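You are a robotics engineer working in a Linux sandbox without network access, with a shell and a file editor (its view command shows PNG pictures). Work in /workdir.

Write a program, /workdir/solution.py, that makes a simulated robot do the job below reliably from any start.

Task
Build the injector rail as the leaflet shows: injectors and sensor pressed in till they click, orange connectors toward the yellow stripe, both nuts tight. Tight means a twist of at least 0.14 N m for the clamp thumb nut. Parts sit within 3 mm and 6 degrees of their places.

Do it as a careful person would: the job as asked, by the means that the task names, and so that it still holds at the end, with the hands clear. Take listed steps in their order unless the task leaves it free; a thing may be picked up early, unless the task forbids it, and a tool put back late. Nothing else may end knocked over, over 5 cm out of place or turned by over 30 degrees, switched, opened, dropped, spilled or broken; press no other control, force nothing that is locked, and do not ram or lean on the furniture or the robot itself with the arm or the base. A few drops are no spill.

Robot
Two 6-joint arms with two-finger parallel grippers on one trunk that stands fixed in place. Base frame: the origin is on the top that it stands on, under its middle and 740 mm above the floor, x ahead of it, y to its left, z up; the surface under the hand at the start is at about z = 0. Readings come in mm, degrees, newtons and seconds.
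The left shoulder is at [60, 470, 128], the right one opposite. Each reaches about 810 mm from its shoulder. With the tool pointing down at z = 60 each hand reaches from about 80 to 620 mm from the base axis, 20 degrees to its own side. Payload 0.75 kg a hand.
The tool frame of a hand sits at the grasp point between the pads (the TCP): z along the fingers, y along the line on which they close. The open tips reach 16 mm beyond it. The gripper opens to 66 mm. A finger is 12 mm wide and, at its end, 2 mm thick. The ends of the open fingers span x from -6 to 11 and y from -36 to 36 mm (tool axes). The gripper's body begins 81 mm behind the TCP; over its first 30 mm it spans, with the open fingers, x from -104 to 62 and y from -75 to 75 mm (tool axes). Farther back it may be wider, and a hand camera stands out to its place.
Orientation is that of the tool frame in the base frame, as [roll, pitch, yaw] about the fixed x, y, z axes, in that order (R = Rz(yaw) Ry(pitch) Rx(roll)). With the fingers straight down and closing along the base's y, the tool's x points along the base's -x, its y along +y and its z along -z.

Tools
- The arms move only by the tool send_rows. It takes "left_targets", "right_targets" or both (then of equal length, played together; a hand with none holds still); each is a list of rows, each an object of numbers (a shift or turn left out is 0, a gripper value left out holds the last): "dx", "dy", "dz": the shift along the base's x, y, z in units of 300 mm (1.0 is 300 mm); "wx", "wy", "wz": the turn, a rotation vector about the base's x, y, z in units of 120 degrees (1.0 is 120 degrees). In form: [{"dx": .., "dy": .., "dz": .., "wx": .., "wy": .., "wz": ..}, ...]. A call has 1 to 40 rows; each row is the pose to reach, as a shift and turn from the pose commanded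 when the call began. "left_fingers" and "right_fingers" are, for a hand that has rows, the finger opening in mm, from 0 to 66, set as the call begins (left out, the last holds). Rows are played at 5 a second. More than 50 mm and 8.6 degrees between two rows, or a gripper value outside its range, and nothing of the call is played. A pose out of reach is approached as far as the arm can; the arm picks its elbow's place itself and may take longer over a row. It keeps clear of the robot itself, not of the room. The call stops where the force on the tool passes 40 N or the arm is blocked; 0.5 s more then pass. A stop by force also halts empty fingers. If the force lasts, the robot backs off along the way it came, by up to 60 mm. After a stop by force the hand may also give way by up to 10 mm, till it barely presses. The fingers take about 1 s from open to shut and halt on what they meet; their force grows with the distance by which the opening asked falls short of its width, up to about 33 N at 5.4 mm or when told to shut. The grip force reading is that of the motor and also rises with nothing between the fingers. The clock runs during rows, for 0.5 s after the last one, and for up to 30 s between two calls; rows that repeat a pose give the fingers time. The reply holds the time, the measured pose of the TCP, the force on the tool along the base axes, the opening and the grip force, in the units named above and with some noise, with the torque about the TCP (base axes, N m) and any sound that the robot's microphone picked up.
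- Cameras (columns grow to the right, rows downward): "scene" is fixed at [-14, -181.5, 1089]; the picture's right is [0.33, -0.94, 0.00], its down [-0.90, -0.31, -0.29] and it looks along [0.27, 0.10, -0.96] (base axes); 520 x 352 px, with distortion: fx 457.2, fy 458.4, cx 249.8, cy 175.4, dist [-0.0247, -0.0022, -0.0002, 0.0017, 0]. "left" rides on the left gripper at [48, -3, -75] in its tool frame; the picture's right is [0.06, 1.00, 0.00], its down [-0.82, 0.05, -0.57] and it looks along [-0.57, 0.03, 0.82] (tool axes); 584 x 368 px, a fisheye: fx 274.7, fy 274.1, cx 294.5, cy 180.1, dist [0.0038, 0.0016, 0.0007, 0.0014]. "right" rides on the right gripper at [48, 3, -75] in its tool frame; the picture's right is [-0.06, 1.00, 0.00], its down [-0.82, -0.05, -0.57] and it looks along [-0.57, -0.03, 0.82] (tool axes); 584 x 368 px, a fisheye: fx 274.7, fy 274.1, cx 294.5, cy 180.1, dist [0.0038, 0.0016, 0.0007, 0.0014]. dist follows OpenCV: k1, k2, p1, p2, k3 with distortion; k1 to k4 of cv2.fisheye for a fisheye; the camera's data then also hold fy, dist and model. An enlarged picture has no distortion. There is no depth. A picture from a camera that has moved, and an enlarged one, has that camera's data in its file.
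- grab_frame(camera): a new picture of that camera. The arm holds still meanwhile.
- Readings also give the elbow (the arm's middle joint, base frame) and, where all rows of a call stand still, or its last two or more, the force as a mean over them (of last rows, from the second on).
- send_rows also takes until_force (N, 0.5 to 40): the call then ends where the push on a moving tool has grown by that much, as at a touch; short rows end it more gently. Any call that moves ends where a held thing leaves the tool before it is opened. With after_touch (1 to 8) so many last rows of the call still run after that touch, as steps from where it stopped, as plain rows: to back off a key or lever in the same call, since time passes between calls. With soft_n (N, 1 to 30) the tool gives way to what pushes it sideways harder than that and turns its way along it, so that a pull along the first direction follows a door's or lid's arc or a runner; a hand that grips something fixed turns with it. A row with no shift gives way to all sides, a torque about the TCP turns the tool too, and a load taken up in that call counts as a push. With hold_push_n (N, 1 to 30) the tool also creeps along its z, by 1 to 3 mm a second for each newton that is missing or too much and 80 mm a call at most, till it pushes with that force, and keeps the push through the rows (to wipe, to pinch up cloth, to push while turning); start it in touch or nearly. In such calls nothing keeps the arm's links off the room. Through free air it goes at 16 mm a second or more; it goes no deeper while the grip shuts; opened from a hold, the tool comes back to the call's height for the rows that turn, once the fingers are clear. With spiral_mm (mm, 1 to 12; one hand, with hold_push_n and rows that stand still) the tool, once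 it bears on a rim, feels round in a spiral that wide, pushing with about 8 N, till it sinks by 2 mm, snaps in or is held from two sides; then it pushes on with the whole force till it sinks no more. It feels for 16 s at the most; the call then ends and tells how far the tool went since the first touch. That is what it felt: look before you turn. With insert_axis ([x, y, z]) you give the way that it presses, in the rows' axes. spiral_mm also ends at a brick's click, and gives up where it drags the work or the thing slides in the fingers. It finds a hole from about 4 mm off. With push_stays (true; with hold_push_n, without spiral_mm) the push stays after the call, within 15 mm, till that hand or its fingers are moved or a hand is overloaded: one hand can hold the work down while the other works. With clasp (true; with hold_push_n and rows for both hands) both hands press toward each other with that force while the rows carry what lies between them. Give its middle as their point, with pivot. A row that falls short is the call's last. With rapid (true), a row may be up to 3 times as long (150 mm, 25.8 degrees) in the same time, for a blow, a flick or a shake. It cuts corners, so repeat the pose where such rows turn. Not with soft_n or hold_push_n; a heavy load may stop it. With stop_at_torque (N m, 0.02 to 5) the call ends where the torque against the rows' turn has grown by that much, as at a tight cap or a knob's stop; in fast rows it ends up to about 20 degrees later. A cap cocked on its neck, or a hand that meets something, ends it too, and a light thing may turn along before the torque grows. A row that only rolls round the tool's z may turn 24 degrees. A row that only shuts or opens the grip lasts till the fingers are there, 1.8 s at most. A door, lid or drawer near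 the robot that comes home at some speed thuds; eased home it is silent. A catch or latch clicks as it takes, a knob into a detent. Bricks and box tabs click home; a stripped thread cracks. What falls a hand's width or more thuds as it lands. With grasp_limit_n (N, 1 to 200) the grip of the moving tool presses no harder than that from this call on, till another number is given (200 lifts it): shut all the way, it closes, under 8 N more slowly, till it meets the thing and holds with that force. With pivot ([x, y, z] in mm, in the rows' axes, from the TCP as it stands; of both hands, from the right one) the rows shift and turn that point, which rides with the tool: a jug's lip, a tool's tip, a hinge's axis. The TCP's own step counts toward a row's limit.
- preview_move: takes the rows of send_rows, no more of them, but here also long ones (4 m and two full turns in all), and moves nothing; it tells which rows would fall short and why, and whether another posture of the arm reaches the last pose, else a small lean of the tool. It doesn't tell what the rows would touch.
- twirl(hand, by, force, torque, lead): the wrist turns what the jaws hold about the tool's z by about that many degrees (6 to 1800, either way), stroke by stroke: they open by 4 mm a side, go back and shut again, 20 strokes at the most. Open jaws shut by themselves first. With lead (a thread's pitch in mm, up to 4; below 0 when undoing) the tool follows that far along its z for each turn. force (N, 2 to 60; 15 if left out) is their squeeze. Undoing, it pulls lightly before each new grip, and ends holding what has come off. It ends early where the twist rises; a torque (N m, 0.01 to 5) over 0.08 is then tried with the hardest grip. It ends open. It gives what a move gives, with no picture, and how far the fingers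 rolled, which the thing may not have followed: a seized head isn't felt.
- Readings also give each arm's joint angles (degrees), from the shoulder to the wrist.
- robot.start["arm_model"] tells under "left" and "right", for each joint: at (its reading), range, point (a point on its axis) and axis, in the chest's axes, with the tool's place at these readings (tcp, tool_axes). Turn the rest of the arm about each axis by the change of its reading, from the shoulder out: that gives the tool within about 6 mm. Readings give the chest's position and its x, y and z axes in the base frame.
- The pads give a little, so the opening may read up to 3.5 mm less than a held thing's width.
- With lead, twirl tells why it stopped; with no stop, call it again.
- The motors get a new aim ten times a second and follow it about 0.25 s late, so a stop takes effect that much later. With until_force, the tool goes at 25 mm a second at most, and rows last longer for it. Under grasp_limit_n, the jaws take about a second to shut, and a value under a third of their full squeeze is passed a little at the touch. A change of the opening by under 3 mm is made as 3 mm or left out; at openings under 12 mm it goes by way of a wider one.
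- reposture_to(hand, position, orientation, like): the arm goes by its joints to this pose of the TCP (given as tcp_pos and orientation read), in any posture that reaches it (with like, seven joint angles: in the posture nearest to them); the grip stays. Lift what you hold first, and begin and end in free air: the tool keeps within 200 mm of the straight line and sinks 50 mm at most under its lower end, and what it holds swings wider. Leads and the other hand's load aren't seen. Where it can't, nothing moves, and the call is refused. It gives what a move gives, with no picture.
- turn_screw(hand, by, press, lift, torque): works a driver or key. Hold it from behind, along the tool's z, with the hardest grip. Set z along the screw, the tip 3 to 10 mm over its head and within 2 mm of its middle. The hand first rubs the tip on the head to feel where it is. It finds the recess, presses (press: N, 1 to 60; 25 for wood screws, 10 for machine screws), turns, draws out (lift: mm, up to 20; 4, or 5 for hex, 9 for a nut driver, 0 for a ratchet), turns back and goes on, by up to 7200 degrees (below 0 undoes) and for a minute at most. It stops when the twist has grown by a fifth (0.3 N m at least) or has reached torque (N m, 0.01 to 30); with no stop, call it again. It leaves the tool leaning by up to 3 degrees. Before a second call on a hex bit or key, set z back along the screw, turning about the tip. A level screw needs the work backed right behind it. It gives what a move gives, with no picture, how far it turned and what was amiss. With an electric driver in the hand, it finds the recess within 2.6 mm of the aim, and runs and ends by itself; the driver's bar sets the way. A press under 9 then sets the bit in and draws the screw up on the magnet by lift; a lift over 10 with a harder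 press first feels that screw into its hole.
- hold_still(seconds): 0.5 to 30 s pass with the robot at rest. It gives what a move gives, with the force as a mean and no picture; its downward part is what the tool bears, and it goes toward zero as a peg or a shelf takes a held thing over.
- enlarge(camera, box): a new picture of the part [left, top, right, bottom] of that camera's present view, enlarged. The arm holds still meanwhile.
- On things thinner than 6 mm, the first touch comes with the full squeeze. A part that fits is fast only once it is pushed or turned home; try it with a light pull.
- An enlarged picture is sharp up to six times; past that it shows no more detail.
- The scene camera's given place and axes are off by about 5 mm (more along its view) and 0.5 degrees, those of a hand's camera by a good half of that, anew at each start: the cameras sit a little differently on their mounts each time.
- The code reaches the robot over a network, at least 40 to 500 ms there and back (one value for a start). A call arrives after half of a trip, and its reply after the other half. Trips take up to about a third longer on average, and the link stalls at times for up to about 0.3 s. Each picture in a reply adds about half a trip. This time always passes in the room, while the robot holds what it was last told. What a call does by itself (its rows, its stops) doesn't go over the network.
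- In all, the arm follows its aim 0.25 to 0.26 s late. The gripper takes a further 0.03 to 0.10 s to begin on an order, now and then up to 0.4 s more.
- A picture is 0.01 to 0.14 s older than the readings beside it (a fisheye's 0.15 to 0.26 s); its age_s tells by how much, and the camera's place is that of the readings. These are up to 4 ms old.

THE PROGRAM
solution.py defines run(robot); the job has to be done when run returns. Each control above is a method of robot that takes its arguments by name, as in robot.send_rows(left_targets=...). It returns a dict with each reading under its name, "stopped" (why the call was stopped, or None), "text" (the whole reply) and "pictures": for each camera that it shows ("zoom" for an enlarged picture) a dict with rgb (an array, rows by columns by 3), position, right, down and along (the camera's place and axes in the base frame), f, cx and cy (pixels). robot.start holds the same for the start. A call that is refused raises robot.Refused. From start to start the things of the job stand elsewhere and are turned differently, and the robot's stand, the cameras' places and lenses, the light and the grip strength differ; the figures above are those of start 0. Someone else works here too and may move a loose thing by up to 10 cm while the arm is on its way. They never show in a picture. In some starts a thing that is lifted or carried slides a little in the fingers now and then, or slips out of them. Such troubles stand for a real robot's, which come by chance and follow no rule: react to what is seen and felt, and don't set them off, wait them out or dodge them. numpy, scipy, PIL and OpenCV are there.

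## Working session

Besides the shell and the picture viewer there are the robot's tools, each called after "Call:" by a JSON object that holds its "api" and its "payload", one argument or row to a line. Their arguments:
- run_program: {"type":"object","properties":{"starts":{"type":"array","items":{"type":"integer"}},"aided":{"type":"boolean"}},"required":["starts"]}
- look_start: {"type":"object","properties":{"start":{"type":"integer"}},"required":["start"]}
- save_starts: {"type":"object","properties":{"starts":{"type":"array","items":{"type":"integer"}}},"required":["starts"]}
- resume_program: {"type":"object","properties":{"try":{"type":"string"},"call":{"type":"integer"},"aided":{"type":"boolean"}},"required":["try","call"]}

Start 0 reads:
time_s: 0.0
left_tcp_pos: [348.6, 65.4, 220.5]
left_orientation: [179.4, -0.4, 179.9]
left_force: [1.2, -1.6, -0.3]
left_ft_torque: [0.03, -0.02, -0.01]
left_opening: 66.0
left_finger_force: 0.0
left_joint angles: [54.5, 31.5, 0.0, 45.6, 0.1, 103.7, 54.4]
left_elbow: [179.9, 301.0, 353.0]
right_tcp_pos: [332.3, -254.4, 274.6]
right_orientation: [-179.6, -0.4, -179.9]
right_force: [0.4, -0.4, 0.6]
right_ft_torque: [-0.01, -0.01, 0.01]
right_opening: 66.0
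right_finger_force: 0.1
right_joint angles: [38.4, -1.4, 0.0, 82.7, 0.0, 99.2, 38.2]
right_elbow: [101.0, -437.0, 428.8]
chest position: [-0.1, 0.0, 128.0]
chest axes: [[1.0, 0.0004, 0.0], [-0.0004, 1.0, 0.0], [0.0, 0.0, 1.0]]
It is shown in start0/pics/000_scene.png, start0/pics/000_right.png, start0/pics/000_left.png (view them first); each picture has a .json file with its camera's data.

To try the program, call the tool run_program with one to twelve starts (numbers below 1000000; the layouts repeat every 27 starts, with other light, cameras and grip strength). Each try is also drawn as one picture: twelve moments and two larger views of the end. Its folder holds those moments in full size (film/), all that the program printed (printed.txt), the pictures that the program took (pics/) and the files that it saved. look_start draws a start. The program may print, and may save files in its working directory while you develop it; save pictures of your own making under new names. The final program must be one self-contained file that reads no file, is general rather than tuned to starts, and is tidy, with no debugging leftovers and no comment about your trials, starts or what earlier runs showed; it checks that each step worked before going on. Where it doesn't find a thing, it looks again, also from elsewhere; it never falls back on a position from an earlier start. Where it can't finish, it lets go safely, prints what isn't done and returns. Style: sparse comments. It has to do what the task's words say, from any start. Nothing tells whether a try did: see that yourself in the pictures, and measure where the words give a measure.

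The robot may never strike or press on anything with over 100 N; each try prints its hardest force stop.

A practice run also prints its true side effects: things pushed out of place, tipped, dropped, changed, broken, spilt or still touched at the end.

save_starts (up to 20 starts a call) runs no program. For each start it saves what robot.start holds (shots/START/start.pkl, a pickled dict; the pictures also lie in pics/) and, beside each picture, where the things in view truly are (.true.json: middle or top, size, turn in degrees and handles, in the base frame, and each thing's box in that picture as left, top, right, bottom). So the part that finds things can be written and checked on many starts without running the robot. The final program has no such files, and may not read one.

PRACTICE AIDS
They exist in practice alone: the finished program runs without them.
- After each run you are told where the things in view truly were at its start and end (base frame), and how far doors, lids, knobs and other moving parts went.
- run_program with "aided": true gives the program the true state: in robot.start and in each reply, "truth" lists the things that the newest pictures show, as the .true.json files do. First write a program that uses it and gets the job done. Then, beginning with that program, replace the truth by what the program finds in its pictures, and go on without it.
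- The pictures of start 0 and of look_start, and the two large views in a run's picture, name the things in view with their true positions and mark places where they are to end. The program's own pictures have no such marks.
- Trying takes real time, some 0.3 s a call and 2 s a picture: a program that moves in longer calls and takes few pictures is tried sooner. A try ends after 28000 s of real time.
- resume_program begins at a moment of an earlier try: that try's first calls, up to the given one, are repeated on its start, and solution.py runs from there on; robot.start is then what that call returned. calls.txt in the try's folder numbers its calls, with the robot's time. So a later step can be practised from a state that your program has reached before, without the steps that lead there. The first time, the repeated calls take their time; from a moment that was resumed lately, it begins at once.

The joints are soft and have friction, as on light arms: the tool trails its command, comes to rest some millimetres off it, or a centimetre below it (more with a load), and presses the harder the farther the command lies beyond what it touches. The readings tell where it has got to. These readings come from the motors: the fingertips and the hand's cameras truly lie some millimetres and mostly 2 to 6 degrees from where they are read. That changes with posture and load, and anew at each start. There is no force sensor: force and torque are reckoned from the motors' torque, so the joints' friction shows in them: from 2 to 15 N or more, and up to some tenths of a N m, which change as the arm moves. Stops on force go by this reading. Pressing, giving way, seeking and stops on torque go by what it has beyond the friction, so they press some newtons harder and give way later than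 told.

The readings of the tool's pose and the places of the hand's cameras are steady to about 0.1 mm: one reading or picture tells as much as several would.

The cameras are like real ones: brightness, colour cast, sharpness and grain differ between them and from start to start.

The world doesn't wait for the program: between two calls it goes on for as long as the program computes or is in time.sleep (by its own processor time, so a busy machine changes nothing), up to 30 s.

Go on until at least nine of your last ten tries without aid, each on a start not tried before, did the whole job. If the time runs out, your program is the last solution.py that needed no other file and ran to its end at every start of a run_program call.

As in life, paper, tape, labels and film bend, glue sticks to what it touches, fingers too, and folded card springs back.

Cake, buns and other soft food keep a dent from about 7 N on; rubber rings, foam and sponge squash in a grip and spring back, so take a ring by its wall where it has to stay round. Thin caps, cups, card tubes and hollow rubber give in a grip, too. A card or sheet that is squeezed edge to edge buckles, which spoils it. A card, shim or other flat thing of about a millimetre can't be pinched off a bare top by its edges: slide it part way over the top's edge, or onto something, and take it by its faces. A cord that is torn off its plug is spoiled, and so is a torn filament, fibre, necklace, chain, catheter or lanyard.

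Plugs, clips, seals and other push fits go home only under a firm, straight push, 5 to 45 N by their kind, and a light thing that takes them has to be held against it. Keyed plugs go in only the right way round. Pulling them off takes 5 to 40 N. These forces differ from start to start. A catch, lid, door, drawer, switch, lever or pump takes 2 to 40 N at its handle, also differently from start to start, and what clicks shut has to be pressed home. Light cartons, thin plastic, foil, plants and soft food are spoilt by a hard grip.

```bash
cd /workdir; ls -laR . | head -50; cat start0/pics/*.json; nproc; free -g; python3 -c "import cv2, scipy, numpy; print(cv2.__version__, scipy.__version__, numpy.__version__)"; pip list 2>/dev/null
```

```text
.:
total 16
drwxr-xr-x  4 agent agent 4096 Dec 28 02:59 .
drwxr-xr-x 22 root  root  4096 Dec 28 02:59 ..
drwxr-xr-x  2 agent agent 4096 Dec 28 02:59 pics
drwxr-xr-x  3 agent agent 4096 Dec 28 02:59 start0

./pics:
total 8
drwxr-xr-x 2 agent agent 4096 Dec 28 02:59 .
drwxr-xr-x 4 agent agent 4096 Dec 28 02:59 ..

./start0:
total 12
drwxr-xr-x 3 agent agent 4096 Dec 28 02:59 .
drwxr-xr-x 4 agent agent 4096 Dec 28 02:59 ..
drwxr-xr-x 2 agent agent 4096 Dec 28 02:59 pics

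./start0/pics:
total 840
drwxr-xr-x 2 agent agent   4096 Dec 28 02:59 .
drwxr-xr-x 3 agent agent   4096 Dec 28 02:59 ..
-rw-r--r-- 1 agent agent    268 Jan  1  1970 000_left.json
-rw-r--r-- 1 agent agent 251615 Jan  1  1970 000_left.png
-rw-r--r-- 1 agent agent    272 Jan  1  1970 000_right.json
-rw-r--r-- 1 agent agent 319686 Jan  1  1970 000_right.png
-rw-r--r-- 1 agent agent    277 Jan  1  1970 000_scene.json
-rw-r--r-- 1 agent agent 261933 Jan  1  1970 000_scene.png
{"position": [301.9, 62.1, 296.6], "right": [-0.059, 0.9982, 0.0112], "down": [0.8218, 0.0423, 0.5681], "along": [0.5667, 0.0427, -0.8228], "f": 274.7, "cx": 294.5, "cy": 180.1, "fy": 274.1, "dist": [0.0038, 0.0016, 0.0007, 0.0014], "model": "fisheye", "age_s": 0.196}{"position": [285.0, -251.4, 351.2], "right": [0.0575, 0.9983, -0.0063], "down": [0.8216, -0.0437, 0.5685], "along": [0.5672, -0.0379, -0.8227], "f": 274.7, "cx": 294.5, "cy": 180.1, "fy": 274.1, "dist": [0.0038, 0.0016, 0.0007, 0.0014], "model": "fisheye", "age_s": 0.21}{"position": [-14.0, -181.5, 1089.0], "right": [0.3278, -0.9448, 0.0], "down": [-0.9041, -0.3137, -0.2903], "along": [0.2743, 0.0952, -0.9569], "f": 457.2, "cx": 249.8, "cy": 175.4, "fy": 458.4, "dist": [-0.0247, -0.0022, -0.0002, 0.0017, 0], "model": "radial", "age_s": 0.084}2
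               total        used        free      shared  buff/cache   available
Mem:               3           0           3           0           0           3
Swap:              0           0           0
4.12.0 1.16.1 2.3.5
```

View /workdir/start0/pics/000_scene.png

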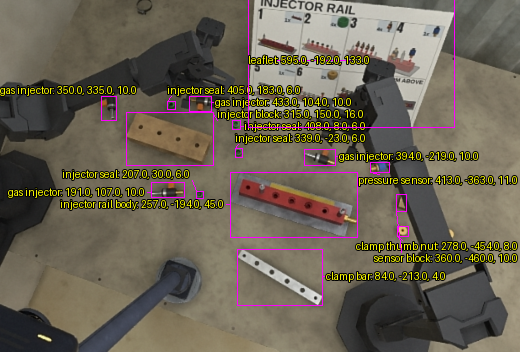

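View /workdir/start0/pics/000_right.png

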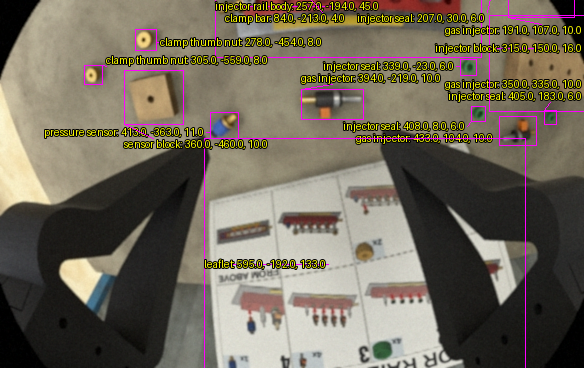

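View /workdir/start0/pics/000_left.png

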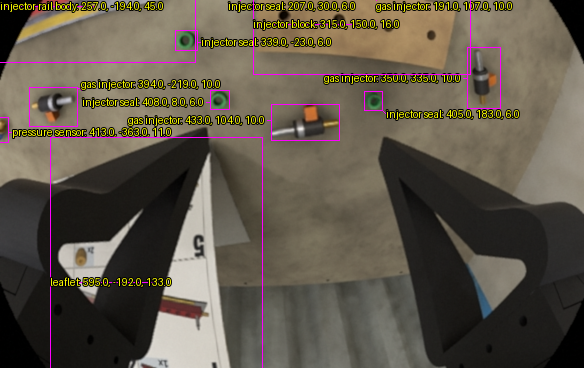

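Call:
{"api": "save_starts", "payload": {
  "starts": [0,1,2,3,4,5,6,7,8,9,10,11,12,13,14,15,16,17,18,19]
}}

```text
shots/0: start.pkl, pics/000_scene.true.json, pics/000_right.true.json, pics/000_left.true.json
shots/1: start.pkl, pics/000_scene.true.json, pics/000_right.true.json, pics/000_left.true.json
shots/2: start.pkl, pics/000_scene.true.json, pics/000_right.true.json, pics/000_left.true.json
shots/3: start.pkl, pics/000_scene.true.json, pics/000_right.true.json, pics/000_left.true.json
shots/4: start.pkl, pics/000_scene.true.json, pics/000_right.true.json, pics/000_left.true.json
shots/5: start.pkl, pics/000_scene.true.json, pics/000_right.true.json, pics/000_left.true.json
shots/6: start.pkl, pics/000_scene.true.json, pics/000_right.true.json, pics/000_left.true.json
shots/7: start.pkl, pics/000_scene.true.json, pics/000_right.true.json, pics/000_left.true.json
shots/8: start.pkl, pics/000_scene.true.json, pics/000_right.true.json, pics/000_left.true.json
shots/9: start.pkl, pics/000_scene.true.json, pics/000_right.true.json, pics/000_left.true.json
shots/10: start.pkl, pics/000_scene.true.json, pics/000_right.true.json, pics/000_left.true.json
shots/11: start.pkl, pics/000_scene.true.json, pics/000_right.true.json, pics/000_left.true.json
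shots/12: start.pkl, pics/000_scene.true.json, pics/000_right.true.json, pics/000_left.true.json
shots/13: start.pkl, pics/000_scene.true.json, pics/000_right.true.json, pics/000_left.true.json
shots/14: start.pkl, pics/000_scene.true.json, pics/000_right.true.json, pics/000_left.true.json
shots/15: start.pkl, pics/000_scene.true.json, pics/000_right.true.json, pics/000_left.true.json
shots/16: start.pkl, pics/000_scene.true.json, pics/000_right.true.json, pics/000_left.true.json
shots/17: start.pkl, pics/000_scene.true.json, pics/000_right.true.json, pics/000_left.true.json
shots/18: start.pkl, pics/000_scene.true.json, pics/000_right.true.json, pics/000_left.true.json
shots/19: start.pkl, pics/000_scene.true.json, pics/000_right.true.json, pics/000_left.true.json
```

Call:
{"api": "look_start", "payload": {
  "start": 1
}}

```text
time_s: 0.0
left_tcp_pos: [274.7, 224.9, 323.2]
left_orientation: [179.6, -0.3, 180.0]
left_force: [0.0, 0.6, 0.3]
left_ft_torque: [0.0, 0.04, 0.0]
left_opening: 66.0
left_finger_force: 0.1
left_joint angles: [48.8, -3.2, 0.0, 75.3, 0.0, 108.4, 48.8]
left_elbow: [87.8, 438.0, 430.9]
right_tcp_pos: [349.0, -61.2, 218.8]
right_orientation: [-179.3, -0.5, -179.9]
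right_force: [-0.8, -0.2, 0.3]
right_ft_torque: [0.04, -0.04, 0.02]
right_opening: 66.0
right_finger_force: 0.0
right_joint angles: [54.7, 32.6, 0.0, 43.9, 0.1, 104.4, 54.6]
right_elbow: [182.1, -297.1, 349.1]
chest position: [0.3, 0.0, 128.1]
chest axes: [[1.0, 0.0004, 0.0], [-0.0004, 1.0, 0.0], [0.0, 0.0, 1.0]]
pictures: runs/002_start1/pics/000_scene.png, runs/002_start1/pics/000_right.png, runs/002_start1/pics/000_left.png
```

```bash
cd /workdir; ls -R shots/0 runs; cat shots/0/pics/000_scene.true.json; echo; python3 -c "
import pickle
s=pickle.load(open('shots/0/start.pkl','rb'))
for k,v in s.items():
    if k=='pictures':
        for c,p in v.items(): print(c,{a:(b if a!='rgb' else b.shape) for a,b in p.items()})
    else: print(k,repr(v))
"
```

```text
runs:
002_start1

runs/002_start1:
pics

runs/002_start1/pics:
000_left.json
000_left.png
000_right.json
000_right.png
000_scene.json
000_scene.png

shots/0:
pics
start.pkl

shots/0/pics:
000_left.json
000_left.png
000_left.true.json
000_right.json
000_right.png
000_right.true.json
000_scene.json
000_scene.png
000_scene.true.json
{"time_s": 0.0, "things": [{"name": "injector rail body", "centre": [257.0, -194.0, 45.0], "size": [301.0, 80.0, 90.0], "yaw": 92.0, "tilt": 0, "foot_top_z": [0.0, 90.0], "box": [230, 172, 357, 237]}, {"name": "injector seal", "centre": [207.0, 30.0, 6.0], "size": [18.0, 18.0, 11.0], "yaw": -76.0, "tilt": 0, "foot_top_z": [0.0, 11.0], "box": [196, 191, 203, 198]}, {"name": "injector seal", "centre": [339.0, -23.0, 6.0], "size": [18.0, 18.0, 11.0], "yaw": -82.0, "tilt": 0, "foot_top_z": [0.0, 11.0], "box": [235, 148, 242, 157]}, {"name": "injector seal", "centre": [405.0, 183.0, 6.0], "size": [18.0, 18.0, 11.0], "yaw": 69.0, "tilt": 0, "foot_top_z": [0.0, 11.0], "box": [167, 101, 175, 109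]}, {"name": "injector seal", "centre": [408.0, 8.0, 6.0], "size": [18.0, 18.0, 11.0], "yaw": 157.0, "tilt": 0, "foot_top_z": [0.0, 11.0], "box": [232, 120, 240, 129]}, {"name": "clamp bar", "centre": [84.0, -213.0, 4.0], "size": [212.0, 22.0, 8.0], "yaw": -101.0, "tilt": 0, "foot_top_z": [0.0, 8.0], "box": [237, 249, 322, 305]}, {"name": "gas injector", "centre": [350.0, 335.0, 10.0], "size": [22.0, 36.0, 78.0], "yaw": 118.0, "tilt": 90, "foot_top_z": [-4.0, 23.0], "box": [101, 96, 116, 120]}, {"name": "gas injector", "centre": [433.0, 104.0, 10.0], "size": [22.0, 36.0, 78.0], "yaw": -169.0, "tilt": 90, "foot_top_z": [-4.0, 23.0], "box": [189, 96, 211, 111]}, {"name": "gas injector", "centre": [191.0, 107.0, 10.0], "size": [22.0, 36.0, 78.0], "yaw": 22.0, "tilt": 90, "foot_top_z": [-4.0, 23.0], "box": [151, 182, 184, 197]}, {"name": "gas injector", "centre": [394.0, -219.0, 10.0], "size": [22.0, 36.0, 78.0], "yaw": -1.0, "tilt": 90, "foot_top_z": [-4.0, 23.0], "box": [304, 149, 335, 165]}, {"name": "clamp thumb nut", "centre": [278.0, -454.0, 8.0], "size": [22.0, 22.0, 16.0], "yaw": 25.0, "tilt": 0, "foot_top_z": [0.0, 16.0], "box": [397, 226, 408, 236]}, {"name": "clamp thumb nut", "centre": [305.0, -559.0, 8.0], "size": [22.0, 22.0, 16.0], "yaw": -45.0, "tilt": 0, "foot_top_z": [0.0, 16.0]}, {"name": "pressure sensor", "centre": [413.0, -363.0, 11.0], "size": [21.0, 21.0, 46.0], "yaw": -56.0, "tilt": 90, "foot_top_z": [0.0, 21.0], "box": [370, 162, 389, 172]}, {"name": "injector block", "centre": [315.0, 150.0, 16.0], "size": [200.0, 70.0, 32.0], "yaw": -90.0, "tilt": 0, "foot_top_z": [0.0, 32.0], "box": [126, 112, 213, 165]}, {"name": "leaflet", "centre": [595.0, -192.0, 133.0], "size": [420.0, 193.0, 265.0], "yaw": -78.0, "tilt": 0, "foot_top_z": [0.0, 265.0], "box":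 [248, -7, 454, 127]}, {"name": "sensor block", "centre": [360.0, -460.0, 10.0], "size": [60.0, 60.0, 20.0], "yaw": -90.0, "tilt": 0, "foot_top_z": [0.0, 20.0], "box": [396, 194, 406, 211]}]}
stopped None
text 'time_s: 0.0\nleft_tcp_pos: [348.6, 65.4, 220.5]\nleft_orientation: [179.4, -0.4, 179.9]\nleft_force: [1.2, -1.6, -0.3]\nleft_ft_torque: [0.03, -0.02, -0.01]\nleft_opening: 66.0\nleft_finger_force: 0.0\nleft_joint angles: [54.5, 31.5, 0.0, 45.6, 0.1, 103.7, 54.4]\nleft_elbow: [179.9, 301.0, 353.0]\nright_tcp_pos: [332.3, -254.4, 274.6]\nright_orientation: [-179.6, -0.4, -179.9]\nright_force: [0.4, -0.4, 0.6]\nright_ft_torque: [-0.01, -0.01, 0.01]\nright_opening: 66.0\nright_finger_force: 0.1\nright_joint angles: [38.4, -1.4, 0.0, 82.7, 0.0, 99.2, 38.2]\nright_elbow: [101.0, -437.0, 428.8]\nchest position: [-0.1, 0.0, 128.0]\nchest axes: [[1.0, 0.0004, 0.0], [-0.0004, 1.0, 0.0], [0.0, 0.0, 1.0]]'
time_s 0.0
left_tcp_pos [348.6, 65.4, 220.5]
left_orientation [179.4, -0.4, 179.9]
left_force [1.2, -1.6, -0.3]
left_ft_torque [0.03, -0.02, -0.01]
left_opening 66.0
left_finger_force 0.0
left_joint angles [54.5, 31.5, 0.0, 45.6, 0.1, 103.7, 54.4]
left_elbow [179.9, 301.0, 353.0]
right_tcp_pos [332.3, -254.4, 274.6]
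right_orientation [-179.6, -0.4, -179.9]
right_force [0.4, -0.4, 0.6]
right_ft_torque [-0.01, -0.01, 0.01]
right_opening 66.0
right_finger_force 0.1
right_joint angles [38.4, -1.4, 0.0, 82.7, 0.0, 99.2, 38.2]
right_elbow [101.0, -437.0, 428.8]
chest position [-0.1, 0.0, 128.0]
chest axes [[1.0, 0.0004, 0.0], [-0.0004, 1.0, 0.0], [0.0, 0.0, 1.0]]
scene {'position': array([ -14. , -181.5, 1089. ]), 'right': array([ 0.3278, -0.9448,  0.    ]), 'down': array([-0.9041, -0.3137, -0.2903]), 'along': array([ 0.2743,  0.0952, -0.9569]), 'f': 457.2, 'cx': 249.8, 'cy': 175.4, 'fy': 458.4, 'dist': array([-0.0247, -0.0022, -0.0002,  0.0017,  0.    ]), 'model': 'radial', 'age_s': 0.084, 'rgb': (352, 520, 3)}
right {'position': array([ 285. , -251.4,  351.2]), 'right': array([ 0.0575,  0.9983, -0.0063]), 'down': array([ 0.8216, -0.0437,  0.5685]), 'along': array([ 0.5672, -0.0379, -0.8227]), 'f': 274.7, 'cx': 294.5, 'cy': 180.1, 'fy': 274.1, 'dist': array([0.0038, 0.0016, 0.0007, 0.0014]), 'model': 'fisheye', 'age_s': 0.21, 'rgb': (368, 584, 3)}
left {'position': array([301.9,  62.1, 296.6]), 'right': array([-0.059 ,  0.9982,  0.0112]), 'down': array([0.8218, 0.0423, 0.5681]), 'along': array([ 0.5667,  0.0427, -0.8228]), 'f': 274.7, 'cx': 294.5, 'cy': 180.1, 'fy': 274.1, 'dist': array([0.0038, 0.0016, 0.0007, 0.0014]), 'model': 'fisheye', 'age_s': 0.196, 'rgb': (368, 584, 3)}
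arm_model {'left': {'at': [54.5, 31.47, 0.0, 45.56, 0.05, 103.71, 54.39], 'range': [[-175.0, 175.0], [-104.0, 70.0], [0.0, 0.0], [2.0, 178.0], [-175.0, 175.0], [-105.0, 126.0], [-175.0, 175.0]], 'point': [[60.0, 470.0, -48.0], [60.0, 470.0, 0.0], [60.0, 470.0, 0.0], [180.4, 301.1, 224.8], [293.6, 142.5, 269.7], [350.2, 63.1, 292.1], [349.3, 64.2, 187.4]], 'axis': [[0.0, 0.0, -1.0], [0.8142, 0.5806, 0.0], [0.0, 0.0, 0.0], [0.8142, 0.5806, 0.0], [-0.5658, 0.7934, -0.2244], [0.8143, 0.5805, -0.0009], [0.0082, -0.01, 0.9999]], 'slides': [False, False, False, False, False, False, False], 'tcp': [348.6, 65.1, 92.4], 'tool_axes': [[-1.0, 0.0013, 0.0075], [0.0014, 0.9999, 0.01], [-0.0074, 0.01, -0.9999]]}, 'right': {'at': [38.38, -1.37, 0.0, 82.75, -0.02, 99.2, 38.25], 'range': [[-175.0, 175.0], [-104.0, 70.0], [0.0, 0.0], [2.0, 178.0], [-175.0, 175.0], [-105.0, 126.0], [-175.0, 175.0]], 'point': [[60.0, -470.0, -48.0], [60.0, -470.0, 0.0], [60.0, -470.0, 0.0], [101.0, -437.5, 301.4], [256.1, -314.7, 331.4], [333.6, -253.4, 346.4], [332.8, -254.0, 241.6]], 'axis': [[0.0, 0.0, 1.0], [-0.6208, 0.784, 0.0], [0.0, 0.0, 0.0], [-0.6208, 0.784, 0.0], [0.7751, 0.6138, 0.15], [-0.6208, 0.784, -0.0003], [-0.0078, -0.0065, -0.9999]], 'slides': [False, False, False, False, False, False, False], 'tcp': [332.1, -254.7, 146.6], 'tool_axes': [[-1.0, -0.0014, 0.007], [-0.0014, 1.0, -0.0065], [-0.007, -0.0065, -1.0]]}}
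```

Call:
{"api": "save_starts", "payload": {
  "starts": [20,21,22,23,24,25,26]
}}

```text
shots/20: start.pkl, pics/000_scene.true.json, pics/000_right.true.json, pics/000_left.true.json
shots/21: start.pkl, pics/000_scene.true.json, pics/000_right.true.json, pics/000_left.true.json
shots/22: start.pkl, pics/000_scene.true.json, pics/000_right.true.json, pics/000_left.true.json
shots/23: start.pkl, pics/000_scene.true.json, pics/000_right.true.json, pics/000_left.true.json
shots/24: start.pkl, pics/000_scene.true.json, pics/000_right.true.json, pics/000_left.true.json
shots/25: start.pkl, pics/000_scene.true.json, pics/000_right.true.json, pics/000_left.true.json
shots/26: start.pkl, pics/000_scene.true.json, pics/000_right.true.json, pics/000_left.true.json
```

View /workdir/runs/002_start1/pics/000_scene.png

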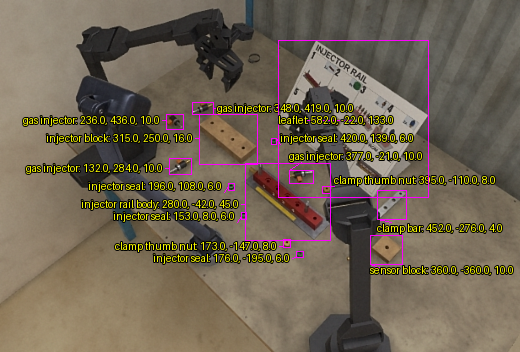

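```bash
cd /workdir; mkdir -p dev view; cat > dev/sheet.py <<'E'
import pickle, numpy as np, cv2, json
for g in range(3):
    ims=[]
    for s in range(g*9,g*9+9):
        st=pickle.load(open(f'shots/{s}/start.pkl','rb'))
        p=st['pictures']['scene']
        im=p['rgb'][:,:,::-1].copy()
        print(s,im.shape,p['position'],p['along'],p['f'],st['left_tcp_pos'],st['right_tcp_pos'],st['chest position'], st['pictures']['left']['rgb'].shape, st['pictures']['left']['f'])
        im=cv2.resize(im,(624,422))
        cv2.putText(im,str(s),(5,25),0,0.9,(0,255,255),2)
        ims.append(im)
    cv2.imwrite(f'view/sheet{g}.png',np.vstack([np.hstack(ims[i*3:i*3+3]) for i in range(3)]))
E
python3 dev/sheet.py
```

```text
0 (352, 520, 3) [ -14.  -181.5 1089. ] [ 0.2743  0.0952 -0.9569] 457.2 [348.6, 65.4, 220.5] [332.3, -254.4, 274.6] [-0.1, 0.0, 128.0] (368, 584, 3) 274.7
1 (352, 520, 3) [-334.3 -506.8 1235.2] [ 0.4036  0.407  -0.8194] 472.8 [274.7, 224.9, 323.2] [349.0, -61.2, 218.8] [0.3, 0.0, 128.1] (368, 584, 3) 274.7
2 (352, 520, 3) [-368.7  404.5  777. ] [ 0.5907 -0.4695 -0.6562] 472.8 [351.3, 47.9, 219.2] [270.7, -229.1, 334.9] [-0.0, 0.1, 128.1] (368, 584, 3) 274.7
3 (352, 520, 3) [-334.   688.8 1108.1] [ 0.451  -0.4802 -0.7523] 472.8 [282.8, 213.5, 318.5] [348.6, -62.6, 218.2] [-0.1, -0.1, 127.9] (368, 584, 3) 274.7
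4 (352, 520, 3) [-161.7 -438.1  947.2] [ 0.3693  0.4929 -0.7878] 360.6 [391.5, 436.4, 298.9] [395.9, -469.7, 204.5] [0.0, -0.1, 128.0] (368, 584, 3) 274.7
5 (352, 520, 3) [  52.7 -325.6 1028. ] [ 0.1244  0.3338 -0.9344] 397.9 [366.9, 327.0, 288.5] [290.2, -6.1, 219.7] [-0.0, 0.2, 127.9] (368, 584, 3) 274.7
6 (352, 520, 3) [-340.6 -667.6  854.7] [ 0.4228  0.5511 -0.7194] 451.2 [289.4, 12.7, 219.9] [278.3, -219.3, 314.5] [0.2, 0.2, 128.0] (368, 584, 3) 274.7
7 (352, 520, 3) [  -9.1 -649.5  836.9] [ 0.2808  0.6216 -0.7313] 357.0 [356.4, 413.1, 307.1] [395.9, -469.8, 205.1] [-0.1, 0.1, 128.1] (368, 584, 3) 274.7
8 (352, 520, 3) [-268.7  590.3  888.7] [ 0.5312 -0.4358 -0.7266] 439.3 [340.6, 356.8, 286.9] [353.2, -30.8, 219.6] [-0.0, 0.1, 128.0] (368, 584, 3) 274.7
9 (352, 520, 3) [ -504.8 -1007.2   817.4] [ 0.5339  0.6526 -0.5377] 472.8 [341.3, 95.8, 220.5] [356.2, -220.2, 221.9] [0.0, -0.0, 128.0] (368, 584, 3) 274.7
10 (352, 520, 3) [-280.6 -570.   902. ] [ 0.5567  0.3932 -0.7318] 472.8 [281.6, 71.3, 268.1] [348.6, -231.6, 222.1] [-0.0, 0.2, 128.1] (368, 584, 3) 274.7
11 (352, 520, 3) [-597.4 -804.5  965.5] [ 0.5851  0.5647 -0.5821] 472.8 [373.7, 188.4, 221.8] [339.4, -100.9, 241.4] [-0.2, 0.1, 128.1] (368, 584, 3) 274.7
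12 (352, 520, 3) [-253.6  431.1  810.3] [ 0.4617 -0.4702 -0.7522] 472.8 [310.5, 170.4, 245.8] [314.8, -163.4, 271.4] [0.0, 0.0, 128.2] (368, 584, 3) 274.7
13 (352, 520, 3) [-361.9  584.1  804.8] [ 0.5537 -0.5037 -0.6631] 472.8 [345.9, 236.4, 258.0] [286.3, -46.5, 269.7] [0.2, 0.2, 127.9] (368, 584, 3) 274.7
14 (352, 520, 3) [-537.  -348.6  613.6] [ 0.7108  0.4573 -0.5344] 418.6 [282.0, 214.6, 316.4] [289.2, -23.0, 261.1] [-0.1, -0.1, 127.8] (368, 584, 3) 274.7
15 (352, 520, 3) [   4.7 -256.7 1053.2] [ 0.2216  0.2362 -0.9461] 472.8 [343.4, 88.1, 219.8] [314.5, -163.4, 246.7] [-0.1, -0.1, 128.0] (368, 584, 3) 274.7
16 (352, 520, 3) [-340.6  346.7  855.5] [ 0.5121 -0.3726 -0.7739] 425.2 [337.2, 109.2, 261.9] [341.2, -242.1, 260.7] [-0.1, 0.2, 127.9] (368, 584, 3) 274.7
17 (352, 520, 3) [-417.5 -501.9  838.6] [ 0.5878  0.4208 -0.6909] 409.0 [290.2, 4.7, 219.2] [281.7, -309.6, 327.1] [0.0, -0.1, 128.0] (368, 584, 3) 274.7
18 (352, 520, 3) [-365.   575.4  644.9] [ 0.5511 -0.6153 -0.5637] 472.8 [361.6, 211.0, 221.8] [342.8, -90.0, 219.9] [0.1, 0.3, 127.9] (368, 584, 3) 274.7
19 (352, 520, 3) [-313.5  557.4  752.3] [ 0.467  -0.6187 -0.6317] 411.2 [289.5, 16.4, 218.4] [274.9, -359.0, 346.4] [-0.0, 0.0, 128.1] (368, 584, 3) 274.7
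20 (352, 520, 3) [ -23.2 -577.6  868.1] [ 0.2742  0.4802 -0.8332] 394.4 [347.9, 68.4, 242.8] [346.7, -233.5, 221.2] [-0.0, -0.1, 128.0] (368, 584, 3) 274.7
21 (352, 520, 3) [-356.3 -499.3  847.2] [ 0.5147  0.4928 -0.7016] 397.7 [424.1, 362.9, 221.9] [396.2, -469.7, 205.0] [-0.1, 0.0, 128.0] (368, 584, 3) 274.7
22 (352, 520, 3) [-210.4  478.8  972.1] [ 0.3459 -0.5176 -0.7826] 396.9 [396.7, 471.1, 293.5] [352.3, -431.4, 297.9] [0.1, 0.1, 128.0] (368, 584, 3) 274.7
23 (352, 520, 3) [-373.9 -635.2  723.7] [ 0.4475  0.6794 -0.5815] 437.1 [251.5, 334.7, 350.0] [396.1, -470.3, 204.5] [0.0, 0.1, 128.0] (368, 584, 3) 274.7
24 (352, 520, 3) [-483.4 -435.3  719.4] [ 0.6578  0.4399 -0.6114] 434.5 [286.6, 48.2, 267.5] [297.2, -193.4, 266.0] [-0.0, -0.1, 128.0] (368, 584, 3) 274.7
25 (352, 520, 3) [  79.9   16.3 1075.1] [ 0.2071  0.0229 -0.9781] 472.8 [321.6, 148.5, 220.4] [344.4, -81.4, 218.7] [-0.1, -0.1, 128.0] (368, 584, 3) 274.7
26 (352, 520, 3) [  12.6  -59.  1061.6] [ 0.1959  0.0512 -0.9793] 470.2 [340.0, 101.2, 220.5] [319.2, -153.5, 245.4] [0.0, 0.1, 128.1] (368, 584, 3) 274.7
```

View /workdir/view/sheet0.png

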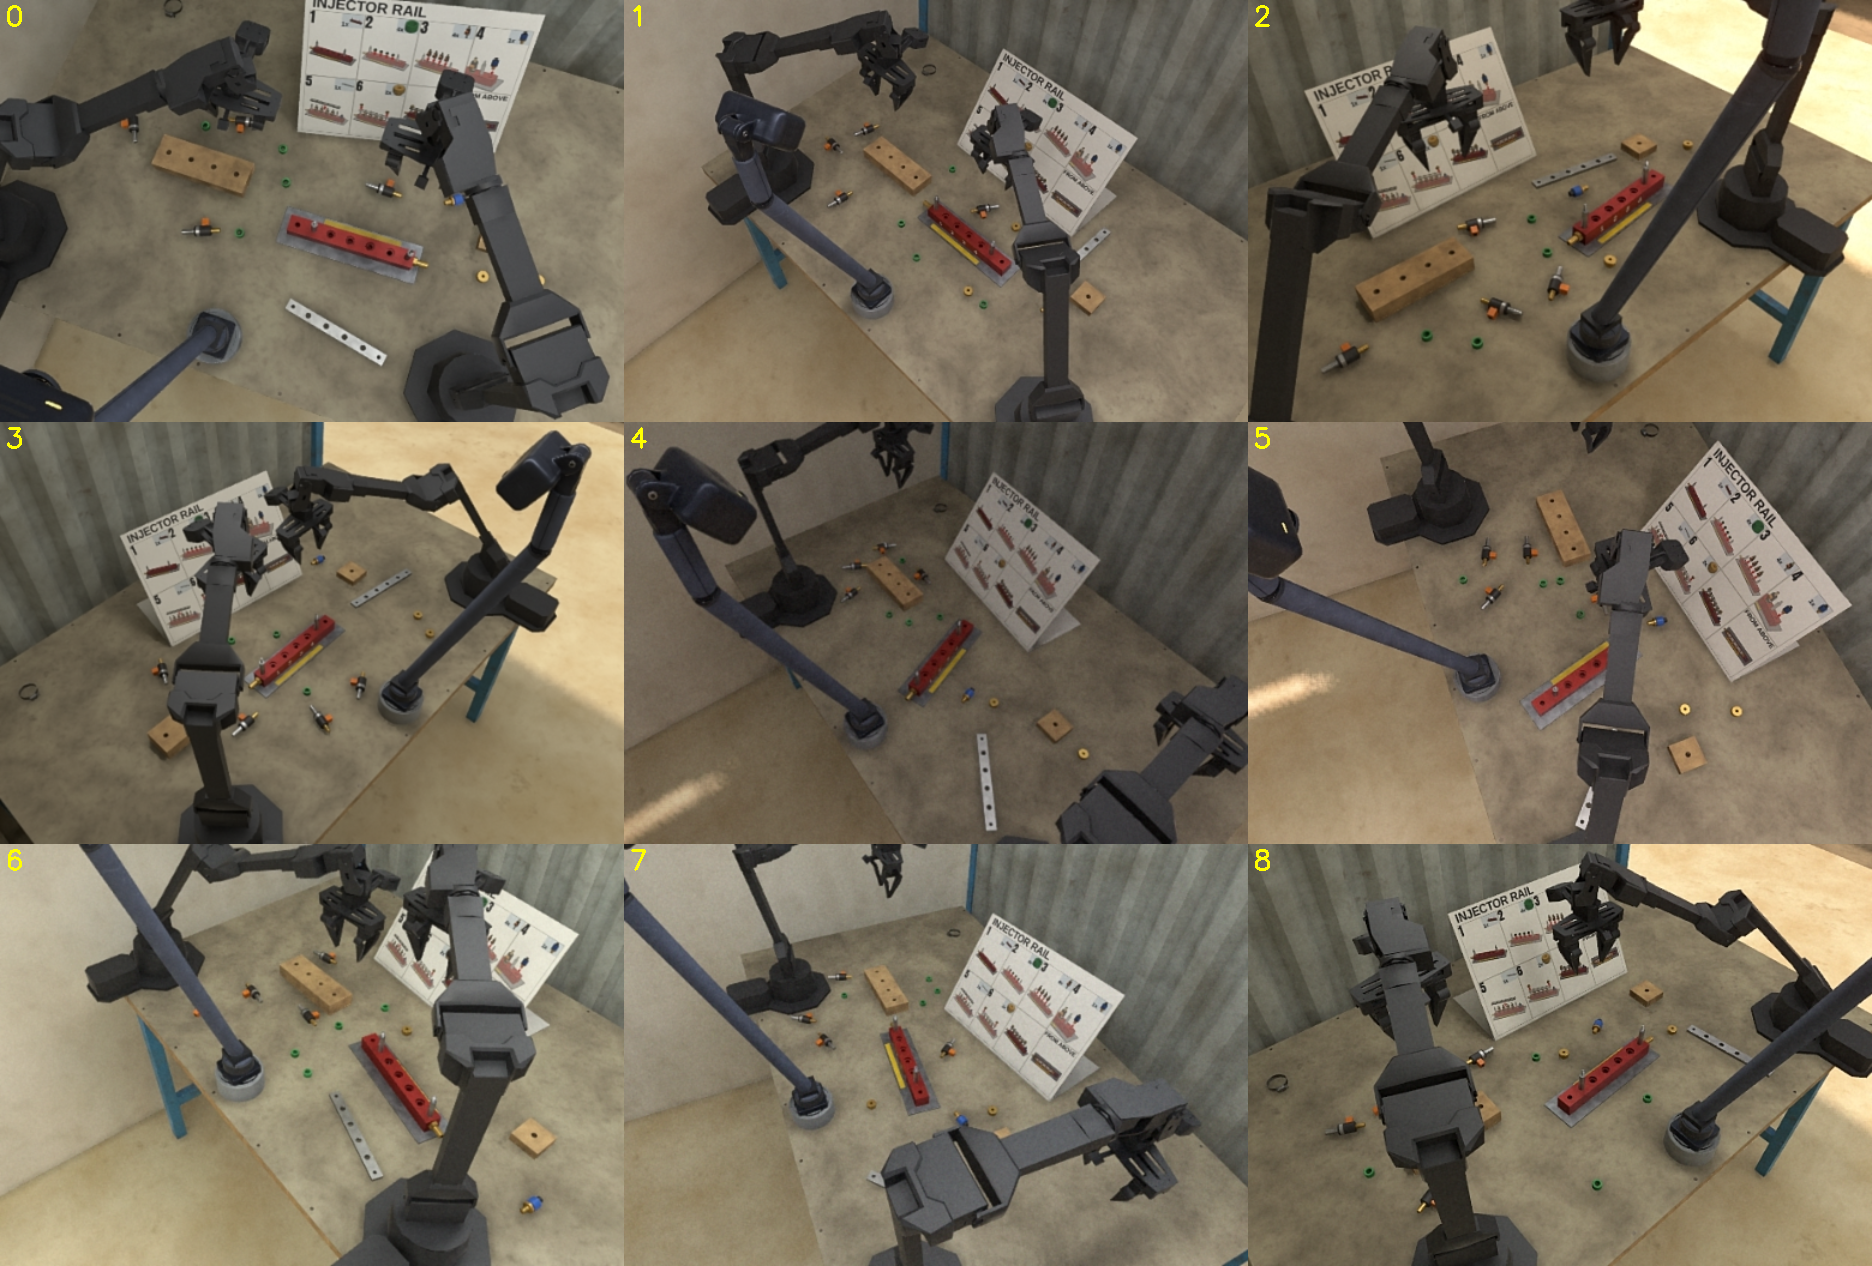

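```bash
cd /workdir; cat > dev/lay.py <<'E'
import json,glob
for s in range(27):
    T={}
    for f in glob.glob(f'shots/{s}/pics/*.true.json'):
        for t in json.load(open(f))['things']:
            T[(t['name'],tuple(t['centre']))]=t
    out=[]
    short={'injector rail body':'RAIL','injector seal':'s','clamp bar':'BAR','gas injector':'I','clamp thumb nut':'n','pressure sensor':'P','injector block':'IB','leaflet':'L','sensor block':'SB'}
    for k,t in sorted(T.items()):
        n=short.get(t['name'],t['name'])
        c=t['centre']
        out.append(f"{n}({c[0]:.0f},{c[1]:.0f}"+(f",y{t['yaw']:.0f}" if n in('RAIL','BAR','I','P','L','IB') else '')+(f",t{t['tilt']}" if t['tilt'] not in (0,90) or (n in 'IP' and t['tilt']!=90) or (n in 'sn' and t['tilt']!=0) else '')+")")
    print(s,' '.join(out))
E
python3 dev/lay.py
cat > solution.py <<'E'
def run(robot):
    r = robot.enlarge(camera="scene", box=[255,35,385,125])
    print(r["text"])
    r = robot.enlarge(camera="scene", box=[255,35,405,195])
    for b in ([275,60,335,105],[300,70,360,115],[315,90,375,135],[340,105,400,150],[262,85,322,130],[285,105,345,150],[305,125,365,170],[320,140,380,185]):
        r = robot.enlarge(camera="scene", box=b)
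    print({k:(v if k!='rgb' else v.shape) for k,v in r['pictures']['zoom'].items()})
    r = robot.enlarge(camera="scene", box=[220,160,307,235])
E
```

```text
0 BAR(84,-213,y-101) n(278,-454) n(305,-559) I(191,107,y22) I(350,335,y118) I(394,-219,y-1) I(433,104,y-169) IB(315,150,y-90) RAIL(257,-194,y92) s(207,30) s(339,-23) s(405,183) s(408,8) L(595,-192,y-78) P(413,-363,y-56) SB(360,-460)
1 BAR(452,-276,y-3) n(173,-147) n(395,-110) I(132,284,y82) I(236,436,y176) I(348,419,y73) I(377,-21,y-122) IB(315,250,y-90) RAIL(280,-42,y-90) s(153,8) s(176,-195) s(196,108) s(420,139) L(582,-22,y-93) P(273,-317,y-49) SB(360,-360)
2 BAR(388,-289,y81) n(132,-152) n(292,-554) I(147,-43,y-142) I(166,74,y118) I(245,321,y-1) I(365,-12,y159) IB(315,150,y-90) RAIL(227,-265,y-83) s(136,140) s(200,197) s(225,-77) s(320,-112) L(574,-42,y-87) P(325,-242,y83) SB(360,-460)
3 BAR(266,-278,y-98) n(71,-224) n(131,-255) I(103,24,y30) I(105,148,y-106) I(227,280,y1) I(476,321,y62) IB(315,350,y-90) RAIL(280,58,y-90) s(164,395) s(181,117) s(358,41) s(427,134) L(587,27,y-98) P(465,-236,y-101) SB(360,-260)
4 BAR(147,-258,y-125) n(286,-129) n(361,-347) I(185,397,y103) I(262,493,y62) I(380,503,y-113) I(400,327,y176) IB(315,350,y-90) RAIL(260,49,y18) s(238,261) s(267,205) s(349,169) s(396,424) L(583,133,y-96) P(248,-75,y16) SB(360,-260)
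5 BAR(172,-287,y-134) n(399,-221) n(501,-265) I(87,187,y122) I(122,302,y-24) I(218,272,y-17) I(326,83,y172) IB(315,300,y-90) RAIL(224,-74,y-164) s(39,253) s(218,175) s(259,168) s(271,68) L(596,18,y-84) P(430,-13,y-9) SB(360,-310)
6 BAR(103,-242,y72) n(380,-104) n(398,-201) I(47,237,y-163) I(173,220,y173) I(240,74,y-8) I(416,226,y10) IB(315,150,y-90) RAIL(254,-209,y77) s(126,-66) s(140,-3) s(272,6) s(400,-14) L(587,-70,y-96) P(241,-545,y-6) SB(360,-460)
7 BAR(134,-289,y130) n(132,-40) n(387,-173) I(58,328,y52) I(84,208,y-162) I(208,479,y69) I(386,49,y-53) hose clip(660,570) IB(315,350,y-90) RAIL(259,45,y-96) s(193,384) s(399,256) s(463,291) s(464,356) P(308,-163,y-81) SB(360,-260)
8 BAR(108,-266,y8) n(231,-210) n(334,38) I(214,447,y-159) I(440,190,y-178) I(447,427,y82) I(460,505,y-24) IB(315,350,y-90) RAIL(226,7,y94) s(48,203) s(128,-17) s(337,516) s(368,90) L(558,-83,y-92) P(350,-80,y-59) SB(360,-260)
9 BAR(290,-547,y1) n(383,-319) n(389,-168) I(197,231,y-161) I(203,317,y94) I(421,-78,y-175) I(462,170,y-142) IB(315,150,y-90) RAIL(273,-203,y-80) s(155,-141) s(162,-63) s(173,55) s(403,-10) L(584,-124,y-94) P(490,-383,y-102) SB(360,-460)
10 BAR(534,-449,y110) n(266,-445) n(400,-487) I(167,274,y-155) I(320,-61,y167) I(335,58,y-84) I(483,374,y-21) IB(315,200,y-90) RAIL(268,-274,y-176) s(83,149) s(187,0) s(237,-73) s(422,235) L(578,-13,y-92) P(272,-180,y11) SB(360,-410)
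11 BAR(396,-442,y-11) n(235,-273) n(306,-284) I(144,216,y-142) I(192,313,y165) I(304,384,y111) I(415,90,y-166) IB(294,254,y-95) RAIL(198,-71,y-58) s(263,107) s(339,-132) s(345,64) L(591,-19,y-99) P(453,-289,y118) SB(360,-360)
12 BAR(231,-596,y-96) n(259,-254) n(292,-439) I(160,128,y-87) I(275,305,y-105) I(369,96,y180) I(493,238,y65) IB(315,150,y-90) RAIL(148,-110,y-91) s(266,7) s(274,-62) s(374,-41) s(494,100) L(526,-198,y-93) P(326,-142,y-94) SB(360,-460)
13 BAR(229,-446,y128) n(142,-211) n(179,-284) I(42,141,y0) I(184,33,y-32) I(255,141,y-127) I(274,450,y-100) IB(315,250,y-90) RAIL(245,-86,y179) s(73,37) s(161,269) s(244,312) s(377,11) L(550,9,y-93) P(320,-210,y-11) SB(360,-360)
14 BAR(74,-212,y-78) n(212,-343) n(216,69) I(67,110,y121) I(85,-8,y-169) I(95,290,y15) I(203,209,y-4) IB(265,250,y-90) RAIL(245,-118,y91) s(173,306) s(234,382) s(311,89) s(323,445) L(520,48,y-110) P(133,-283,y-93) SB(310,-360)
15 BAR(236,-240,y-5) n(174,-148) n(466,-371) I(177,-76,y-24) I(221,241,y170) I(375,-25,y-164) I(476,249,y-163) IB(315,250,y-90) RAIL(280,-42,y-90) s(89,207) s(194,39) s(379,84) s(400,319) L(529,-125,y-88) P(87,-228,y112) SB(360,-360)
16 BAR(157,-348,y173) n(355,-441) n(365,-41) I(108,214,y115) I(131,-102,y105) I(254,184,y-33) I(308,164,y-71,t4) IB(326,273,y-96) RAIL(282,-62,y-89) s(88,353) s(112,135) s(131,35) s(424,249) L(549,-42,y-79) P(310,-279,y66) SB(360,-360)
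17 BAR(245,-456,y-79) n(102,-200) n(312,-557) I(107,-32,y174) I(180,185,y-173) I(190,306,y43) I(484,210,y-106) IB(315,150,y-90) RAIL(323,-135,y95) s(123,89) s(182,-162) s(232,-60) s(462,108) L(550,-181,y-106) P(359,-364,y146) SB(360,-460)
18 BAR(371,-245,y-7) n(159,-334) n(432,-130) I(260,-19,y-117) I(346,402,y93) I(392,46,y-98) I(428,259,y18) IB(315,250,y-90) RAIL(120,-128,y-178) s(81,247) s(163,111) s(249,80) s(360,99) L(586,26,y-85) P(239,-346,y30) SB(360,-360)
19 BAR(405,-150,y-109) n(236,-299) n(284,-301) I(43,183,y127) I(132,-106,y-6) I(400,25,y-50) I(478,167,y116) IB(315,200,y-90) RAIL(280,-92,y-90) s(54,69) s(158,81) s(180,-77) s(272,352) L(579,-120,y-91) P(462,-459,y33) SB(360,-410)
20 BAR(262,-334,y-104) n(76,-234) n(162,-95) I(169,280,y153) I(357,-127,y-66) I(417,-123,y11) I(434,241,y58) IB(315,250,y-90) RAIL(270,-56,y-90) s(23,102) s(159,109) s(373,114) s(382,-9) L(574,-102,y-94) P(230,-459,y-173) SB(360,-360)
21 BAR(119,-298,y144) n(71,30) n(405,-56) I(322,524,y139) I(401,397,y-22) I(407,307,y-20) I(408,158,y116) IB(315,350,y-90) RAIL(296,20,y91) s(94,93) s(140,97) s(191,417) s(366,-8) L(557,165,y-91) P(391,66,y-137) SB(360,-260)
22 BAR(396,-259,y-84) n(150,-289) n(307,-549) I(95,-177,y101) I(133,37,y-73) I(194,209,y139) I(397,105,y177) hose clip(660,370) IB(315,150,y-90) RAIL(293,-193,y-99) s(159,306) s(162,-65) s(411,-75) s(428,-26) P(472,-355,y-125) SB(360,-460)
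23 BAR(249,-194,y-93) n(70,-274) n(296,-129) I(5,169,y98) I(29,332,y-121) I(235,410,y177) I(536,327,y75) IB(286,339,y-94) RAIL(207,55,y-141) s(124,240) s(146,336) s(411,437) s(424,345) P(190,-116,y32) SB(360,-260)
24 BAR(99,-214,y59) n(288,-311) n(375,-246) I(163,-32,y-173) I(172,159,y-41) I(388,-147,y-110) I(410,121,y-173) IB(315,250,y-90) RAIL(286,-59,y-91) s(134,243) s(188,78) s(200,316) s(281,435) L(590,16,y-101) P(530,-355,y-131) SB(360,-360)
25 BAR(252,-354,y-82) n(170,-388) n(416,-140) I(120,1,y-4) I(141,135,y179) I(418,346,y158) I(443,195,y70) IB(315,250,y-90) RAIL(302,-60,y-91) s(124,290) s(233,-85) s(244,142) s(406,47) L(594,-92,y-93) P(408,-200,y83) SB(360,-360)
26 BAR(243,-339,y-93) n(274,-80) n(313,-348) I(181,340,y168) I(187,-5,y55) I(395,137,y91) I(465,139,y130) IB(315,200,y-90) RAIL(372,-108,y-95) s(165,270) s(215,-71) s(244,113) s(445,309) L(567,-136,y-86) P(262,-402,y-34,t108) SB(360,-410)
```

Call:
{"api": "run_program", "payload": {
  "starts": [4],
  "aided": true
}}

```text
start 4: the program ran to its end; ended at 2 s after 11 calls; force stops 0; side effects: none; picture: runs/004_start4/film.png
truly, at the start (base frame, mm): injector rail body middle [260.0, 49.0, 45.0], turned 18.0 degrees; injector seal middle [396.0, 424.0, 6.0], turned -167.0 degrees; injector seal middle [349.0, 169.0, 6.0], turned 44.0 degrees; injector seal middle [238.0, 261.0, 6.0], turned -125.0 degrees; injector seal middle [267.0, 205.0, 6.0], turned -165.0 degrees; clamp bar middle [147.0, -258.0, 4.0], turned -125.0 degrees; gas injector middle [262.0, 493.0, 10.0], turned 62.0 degrees; gas injector middle [400.0, 327.0, 10.0], turned 176.0 degrees; gas injector middle [185.0, 397.0, 10.0], turned 103.0 degrees; gas injector middle [380.0, 503.0, 10.0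], turned -113.0 degrees; clamp thumb nut middle [286.0, -129.0, 8.0], turned -21.0 degrees; clamp thumb nut middle [361.0, -347.0, 8.0], turned 131.0 degrees; pressure sensor middle [248.0, -75.0, 11.0], turned 16.0 degrees; sensor block middle [360.0, -260.0, 10.0], turned -90.0 degrees; injector block middle [315.0, 350.0, 16.0], turned -90.0 degrees; leaflet middle [583.0, 133.0, 133.0], turned -96.0 degrees
truly, at the end (base frame, mm): injector rail body middle [260.0, 49.0, 45.0], turned 18.0 degrees; injector seal middle [396.0, 424.0, 6.0], turned -167.0 degrees; injector seal middle [349.0, 169.0, 6.0], turned 44.0 degrees; injector seal middle [238.0, 261.0, 6.0], turned -125.0 degrees; injector seal middle [267.0, 205.0, 6.0], turned -165.0 degrees; clamp bar middle [147.0, -258.0, 4.0], turned -125.0 degrees; gas injector middle [262.0, 493.0, 10.0], turned 62.0 degrees; gas injector middle [400.0, 327.0, 10.0], turned 176.0 degrees; gas injector middle [185.0, 397.0, 10.0], turned 103.0 degrees; gas injector middle [380.0, 503.0, 10.0], turned -113.0 degrees; clamp thumb nut middle [286.0, -129.0, 8.0], turned -21.0 degrees; clamp thumb nut middle [361.0, -347.0, 8.0], turned 131.0 degrees; pressure sensor middle [248.0, -75.0, 11.0], turned 16.0 degrees; sensor block middle [360.0, -260.0, 10.0], turned -90.0 degrees; injector block middle [315.0, 350.0, 16.0], turned -90.0 degrees; leaflet middle [583.0, 133.0, 133.0], turned -96.0 degrees
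3.90 times; it has an f, cx and cy of its own
{'position': array([-161.7, -438.1,  947.2]), 'right': array([ 0.8003, -0.5996,  0.    ]), 'down': array([-0.4724, -0.6305, -0.6159]), 'along': array([ 0.3693,  0.4929, -0.7878]), 'f': 2826.7, 'cx': -526.5, 'cy': 277.4, 'age_s': 0.066, 'rgb': (353, 520, 3)}
```

```bash
cd /workdir; ls runs/004_start4 runs/004_start4/pics; cat runs/004_start4/printed.txt runs/004_start4/calls.txt; python3 -c "
import cv2,glob,numpy as np
fs=sorted(glob.glob('runs/004_start4/pics/*zoom*.png'))
print(fs)
ims=[cv2.imread(f) for f in fs]
print([i.shape for i in ims])
cv2.imwrite('view/a.png',cv2.resize(ims[1],None,fx=3,fy=3,interpolation=cv2.INTER_CUBIC))
ims=[cv2.resize(i,(620,465),interpolation=cv2.INTER_CUBIC) for i in ims[2:]]
cv2.imwrite('view/b.png',np.vstack([np.hstack(ims[i*3:i*3+3]) for i in range(3)]))
"
```

```text
runs/004_start4:
calls.txt
film
film.png
pics
printed.txt
solution.py

runs/004_start4/pics:
000_left.json
000_left.png
000_right.json
000_right.png
000_scene.json
000_scene.png
001_zoom.json
001_zoom.png
002_zoom.json
002_zoom.png
003_zoom.json
003_zoom.png
004_zoom.json
004_zoom.png
005_zoom.json
005_zoom.png
006_zoom.json
006_zoom.png
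007_zoom.json
007_zoom.png
008_zoom.json
008_zoom.png
009_zoom.json
009_zoom.png
010_zoom.json
010_zoom.png
011_zoom.json
011_zoom.png
3.90 times; it has an f, cx and cy of its own
{'position': array([-161.7, -438.1,  947.2]), 'right': array([ 0.8003, -0.5996,  0.    ]), 'down': array([-0.4724, -0.6305, -0.6159]), 'along': array([ 0.3693,  0.4929, -0.7878]), 'f': 2826.7, 'cx': -526.5, 'cy': 277.4, 'age_s': 0.066, 'rgb': (353, 520, 3)}
1 0.1 s enlarge
2 0.3 s enlarge
3 0.5 s enlarge
4 0.7 s enlarge
5 0.9 s enlarge
6 1.1 s enlarge
7 1.3 s enlarge
8 1.5 s enlarge
9 1.7 s enlarge
10 1.9 s enlarge
11 2.1 s enlarge
['runs/004_start4/pics/001_zoom.png', 'runs/004_start4/pics/002_zoom.png', 'runs/004_start4/pics/003_zoom.png', 'runs/004_start4/pics/004_zoom.png', 'runs/004_start4/pics/005_zoom.png', 'runs/004_start4/pics/006_zoom.png', 'runs/004_start4/pics/007_zoom.png', 'runs/004_start4/pics/008_zoom.png', 'runs/004_start4/pics/009_zoom.png', 'runs/004_start4/pics/010_zoom.png', 'runs/004_start4/pics/011_zoom.png']
[(353, 520, 3), (353, 520, 3), (353, 520, 3), (353, 520, 3), (353, 520, 3), (353, 520, 3), (353, 520, 3), (353, 520, 3), (353, 520, 3), (353, 520, 3), (353, 520, 3)]
```

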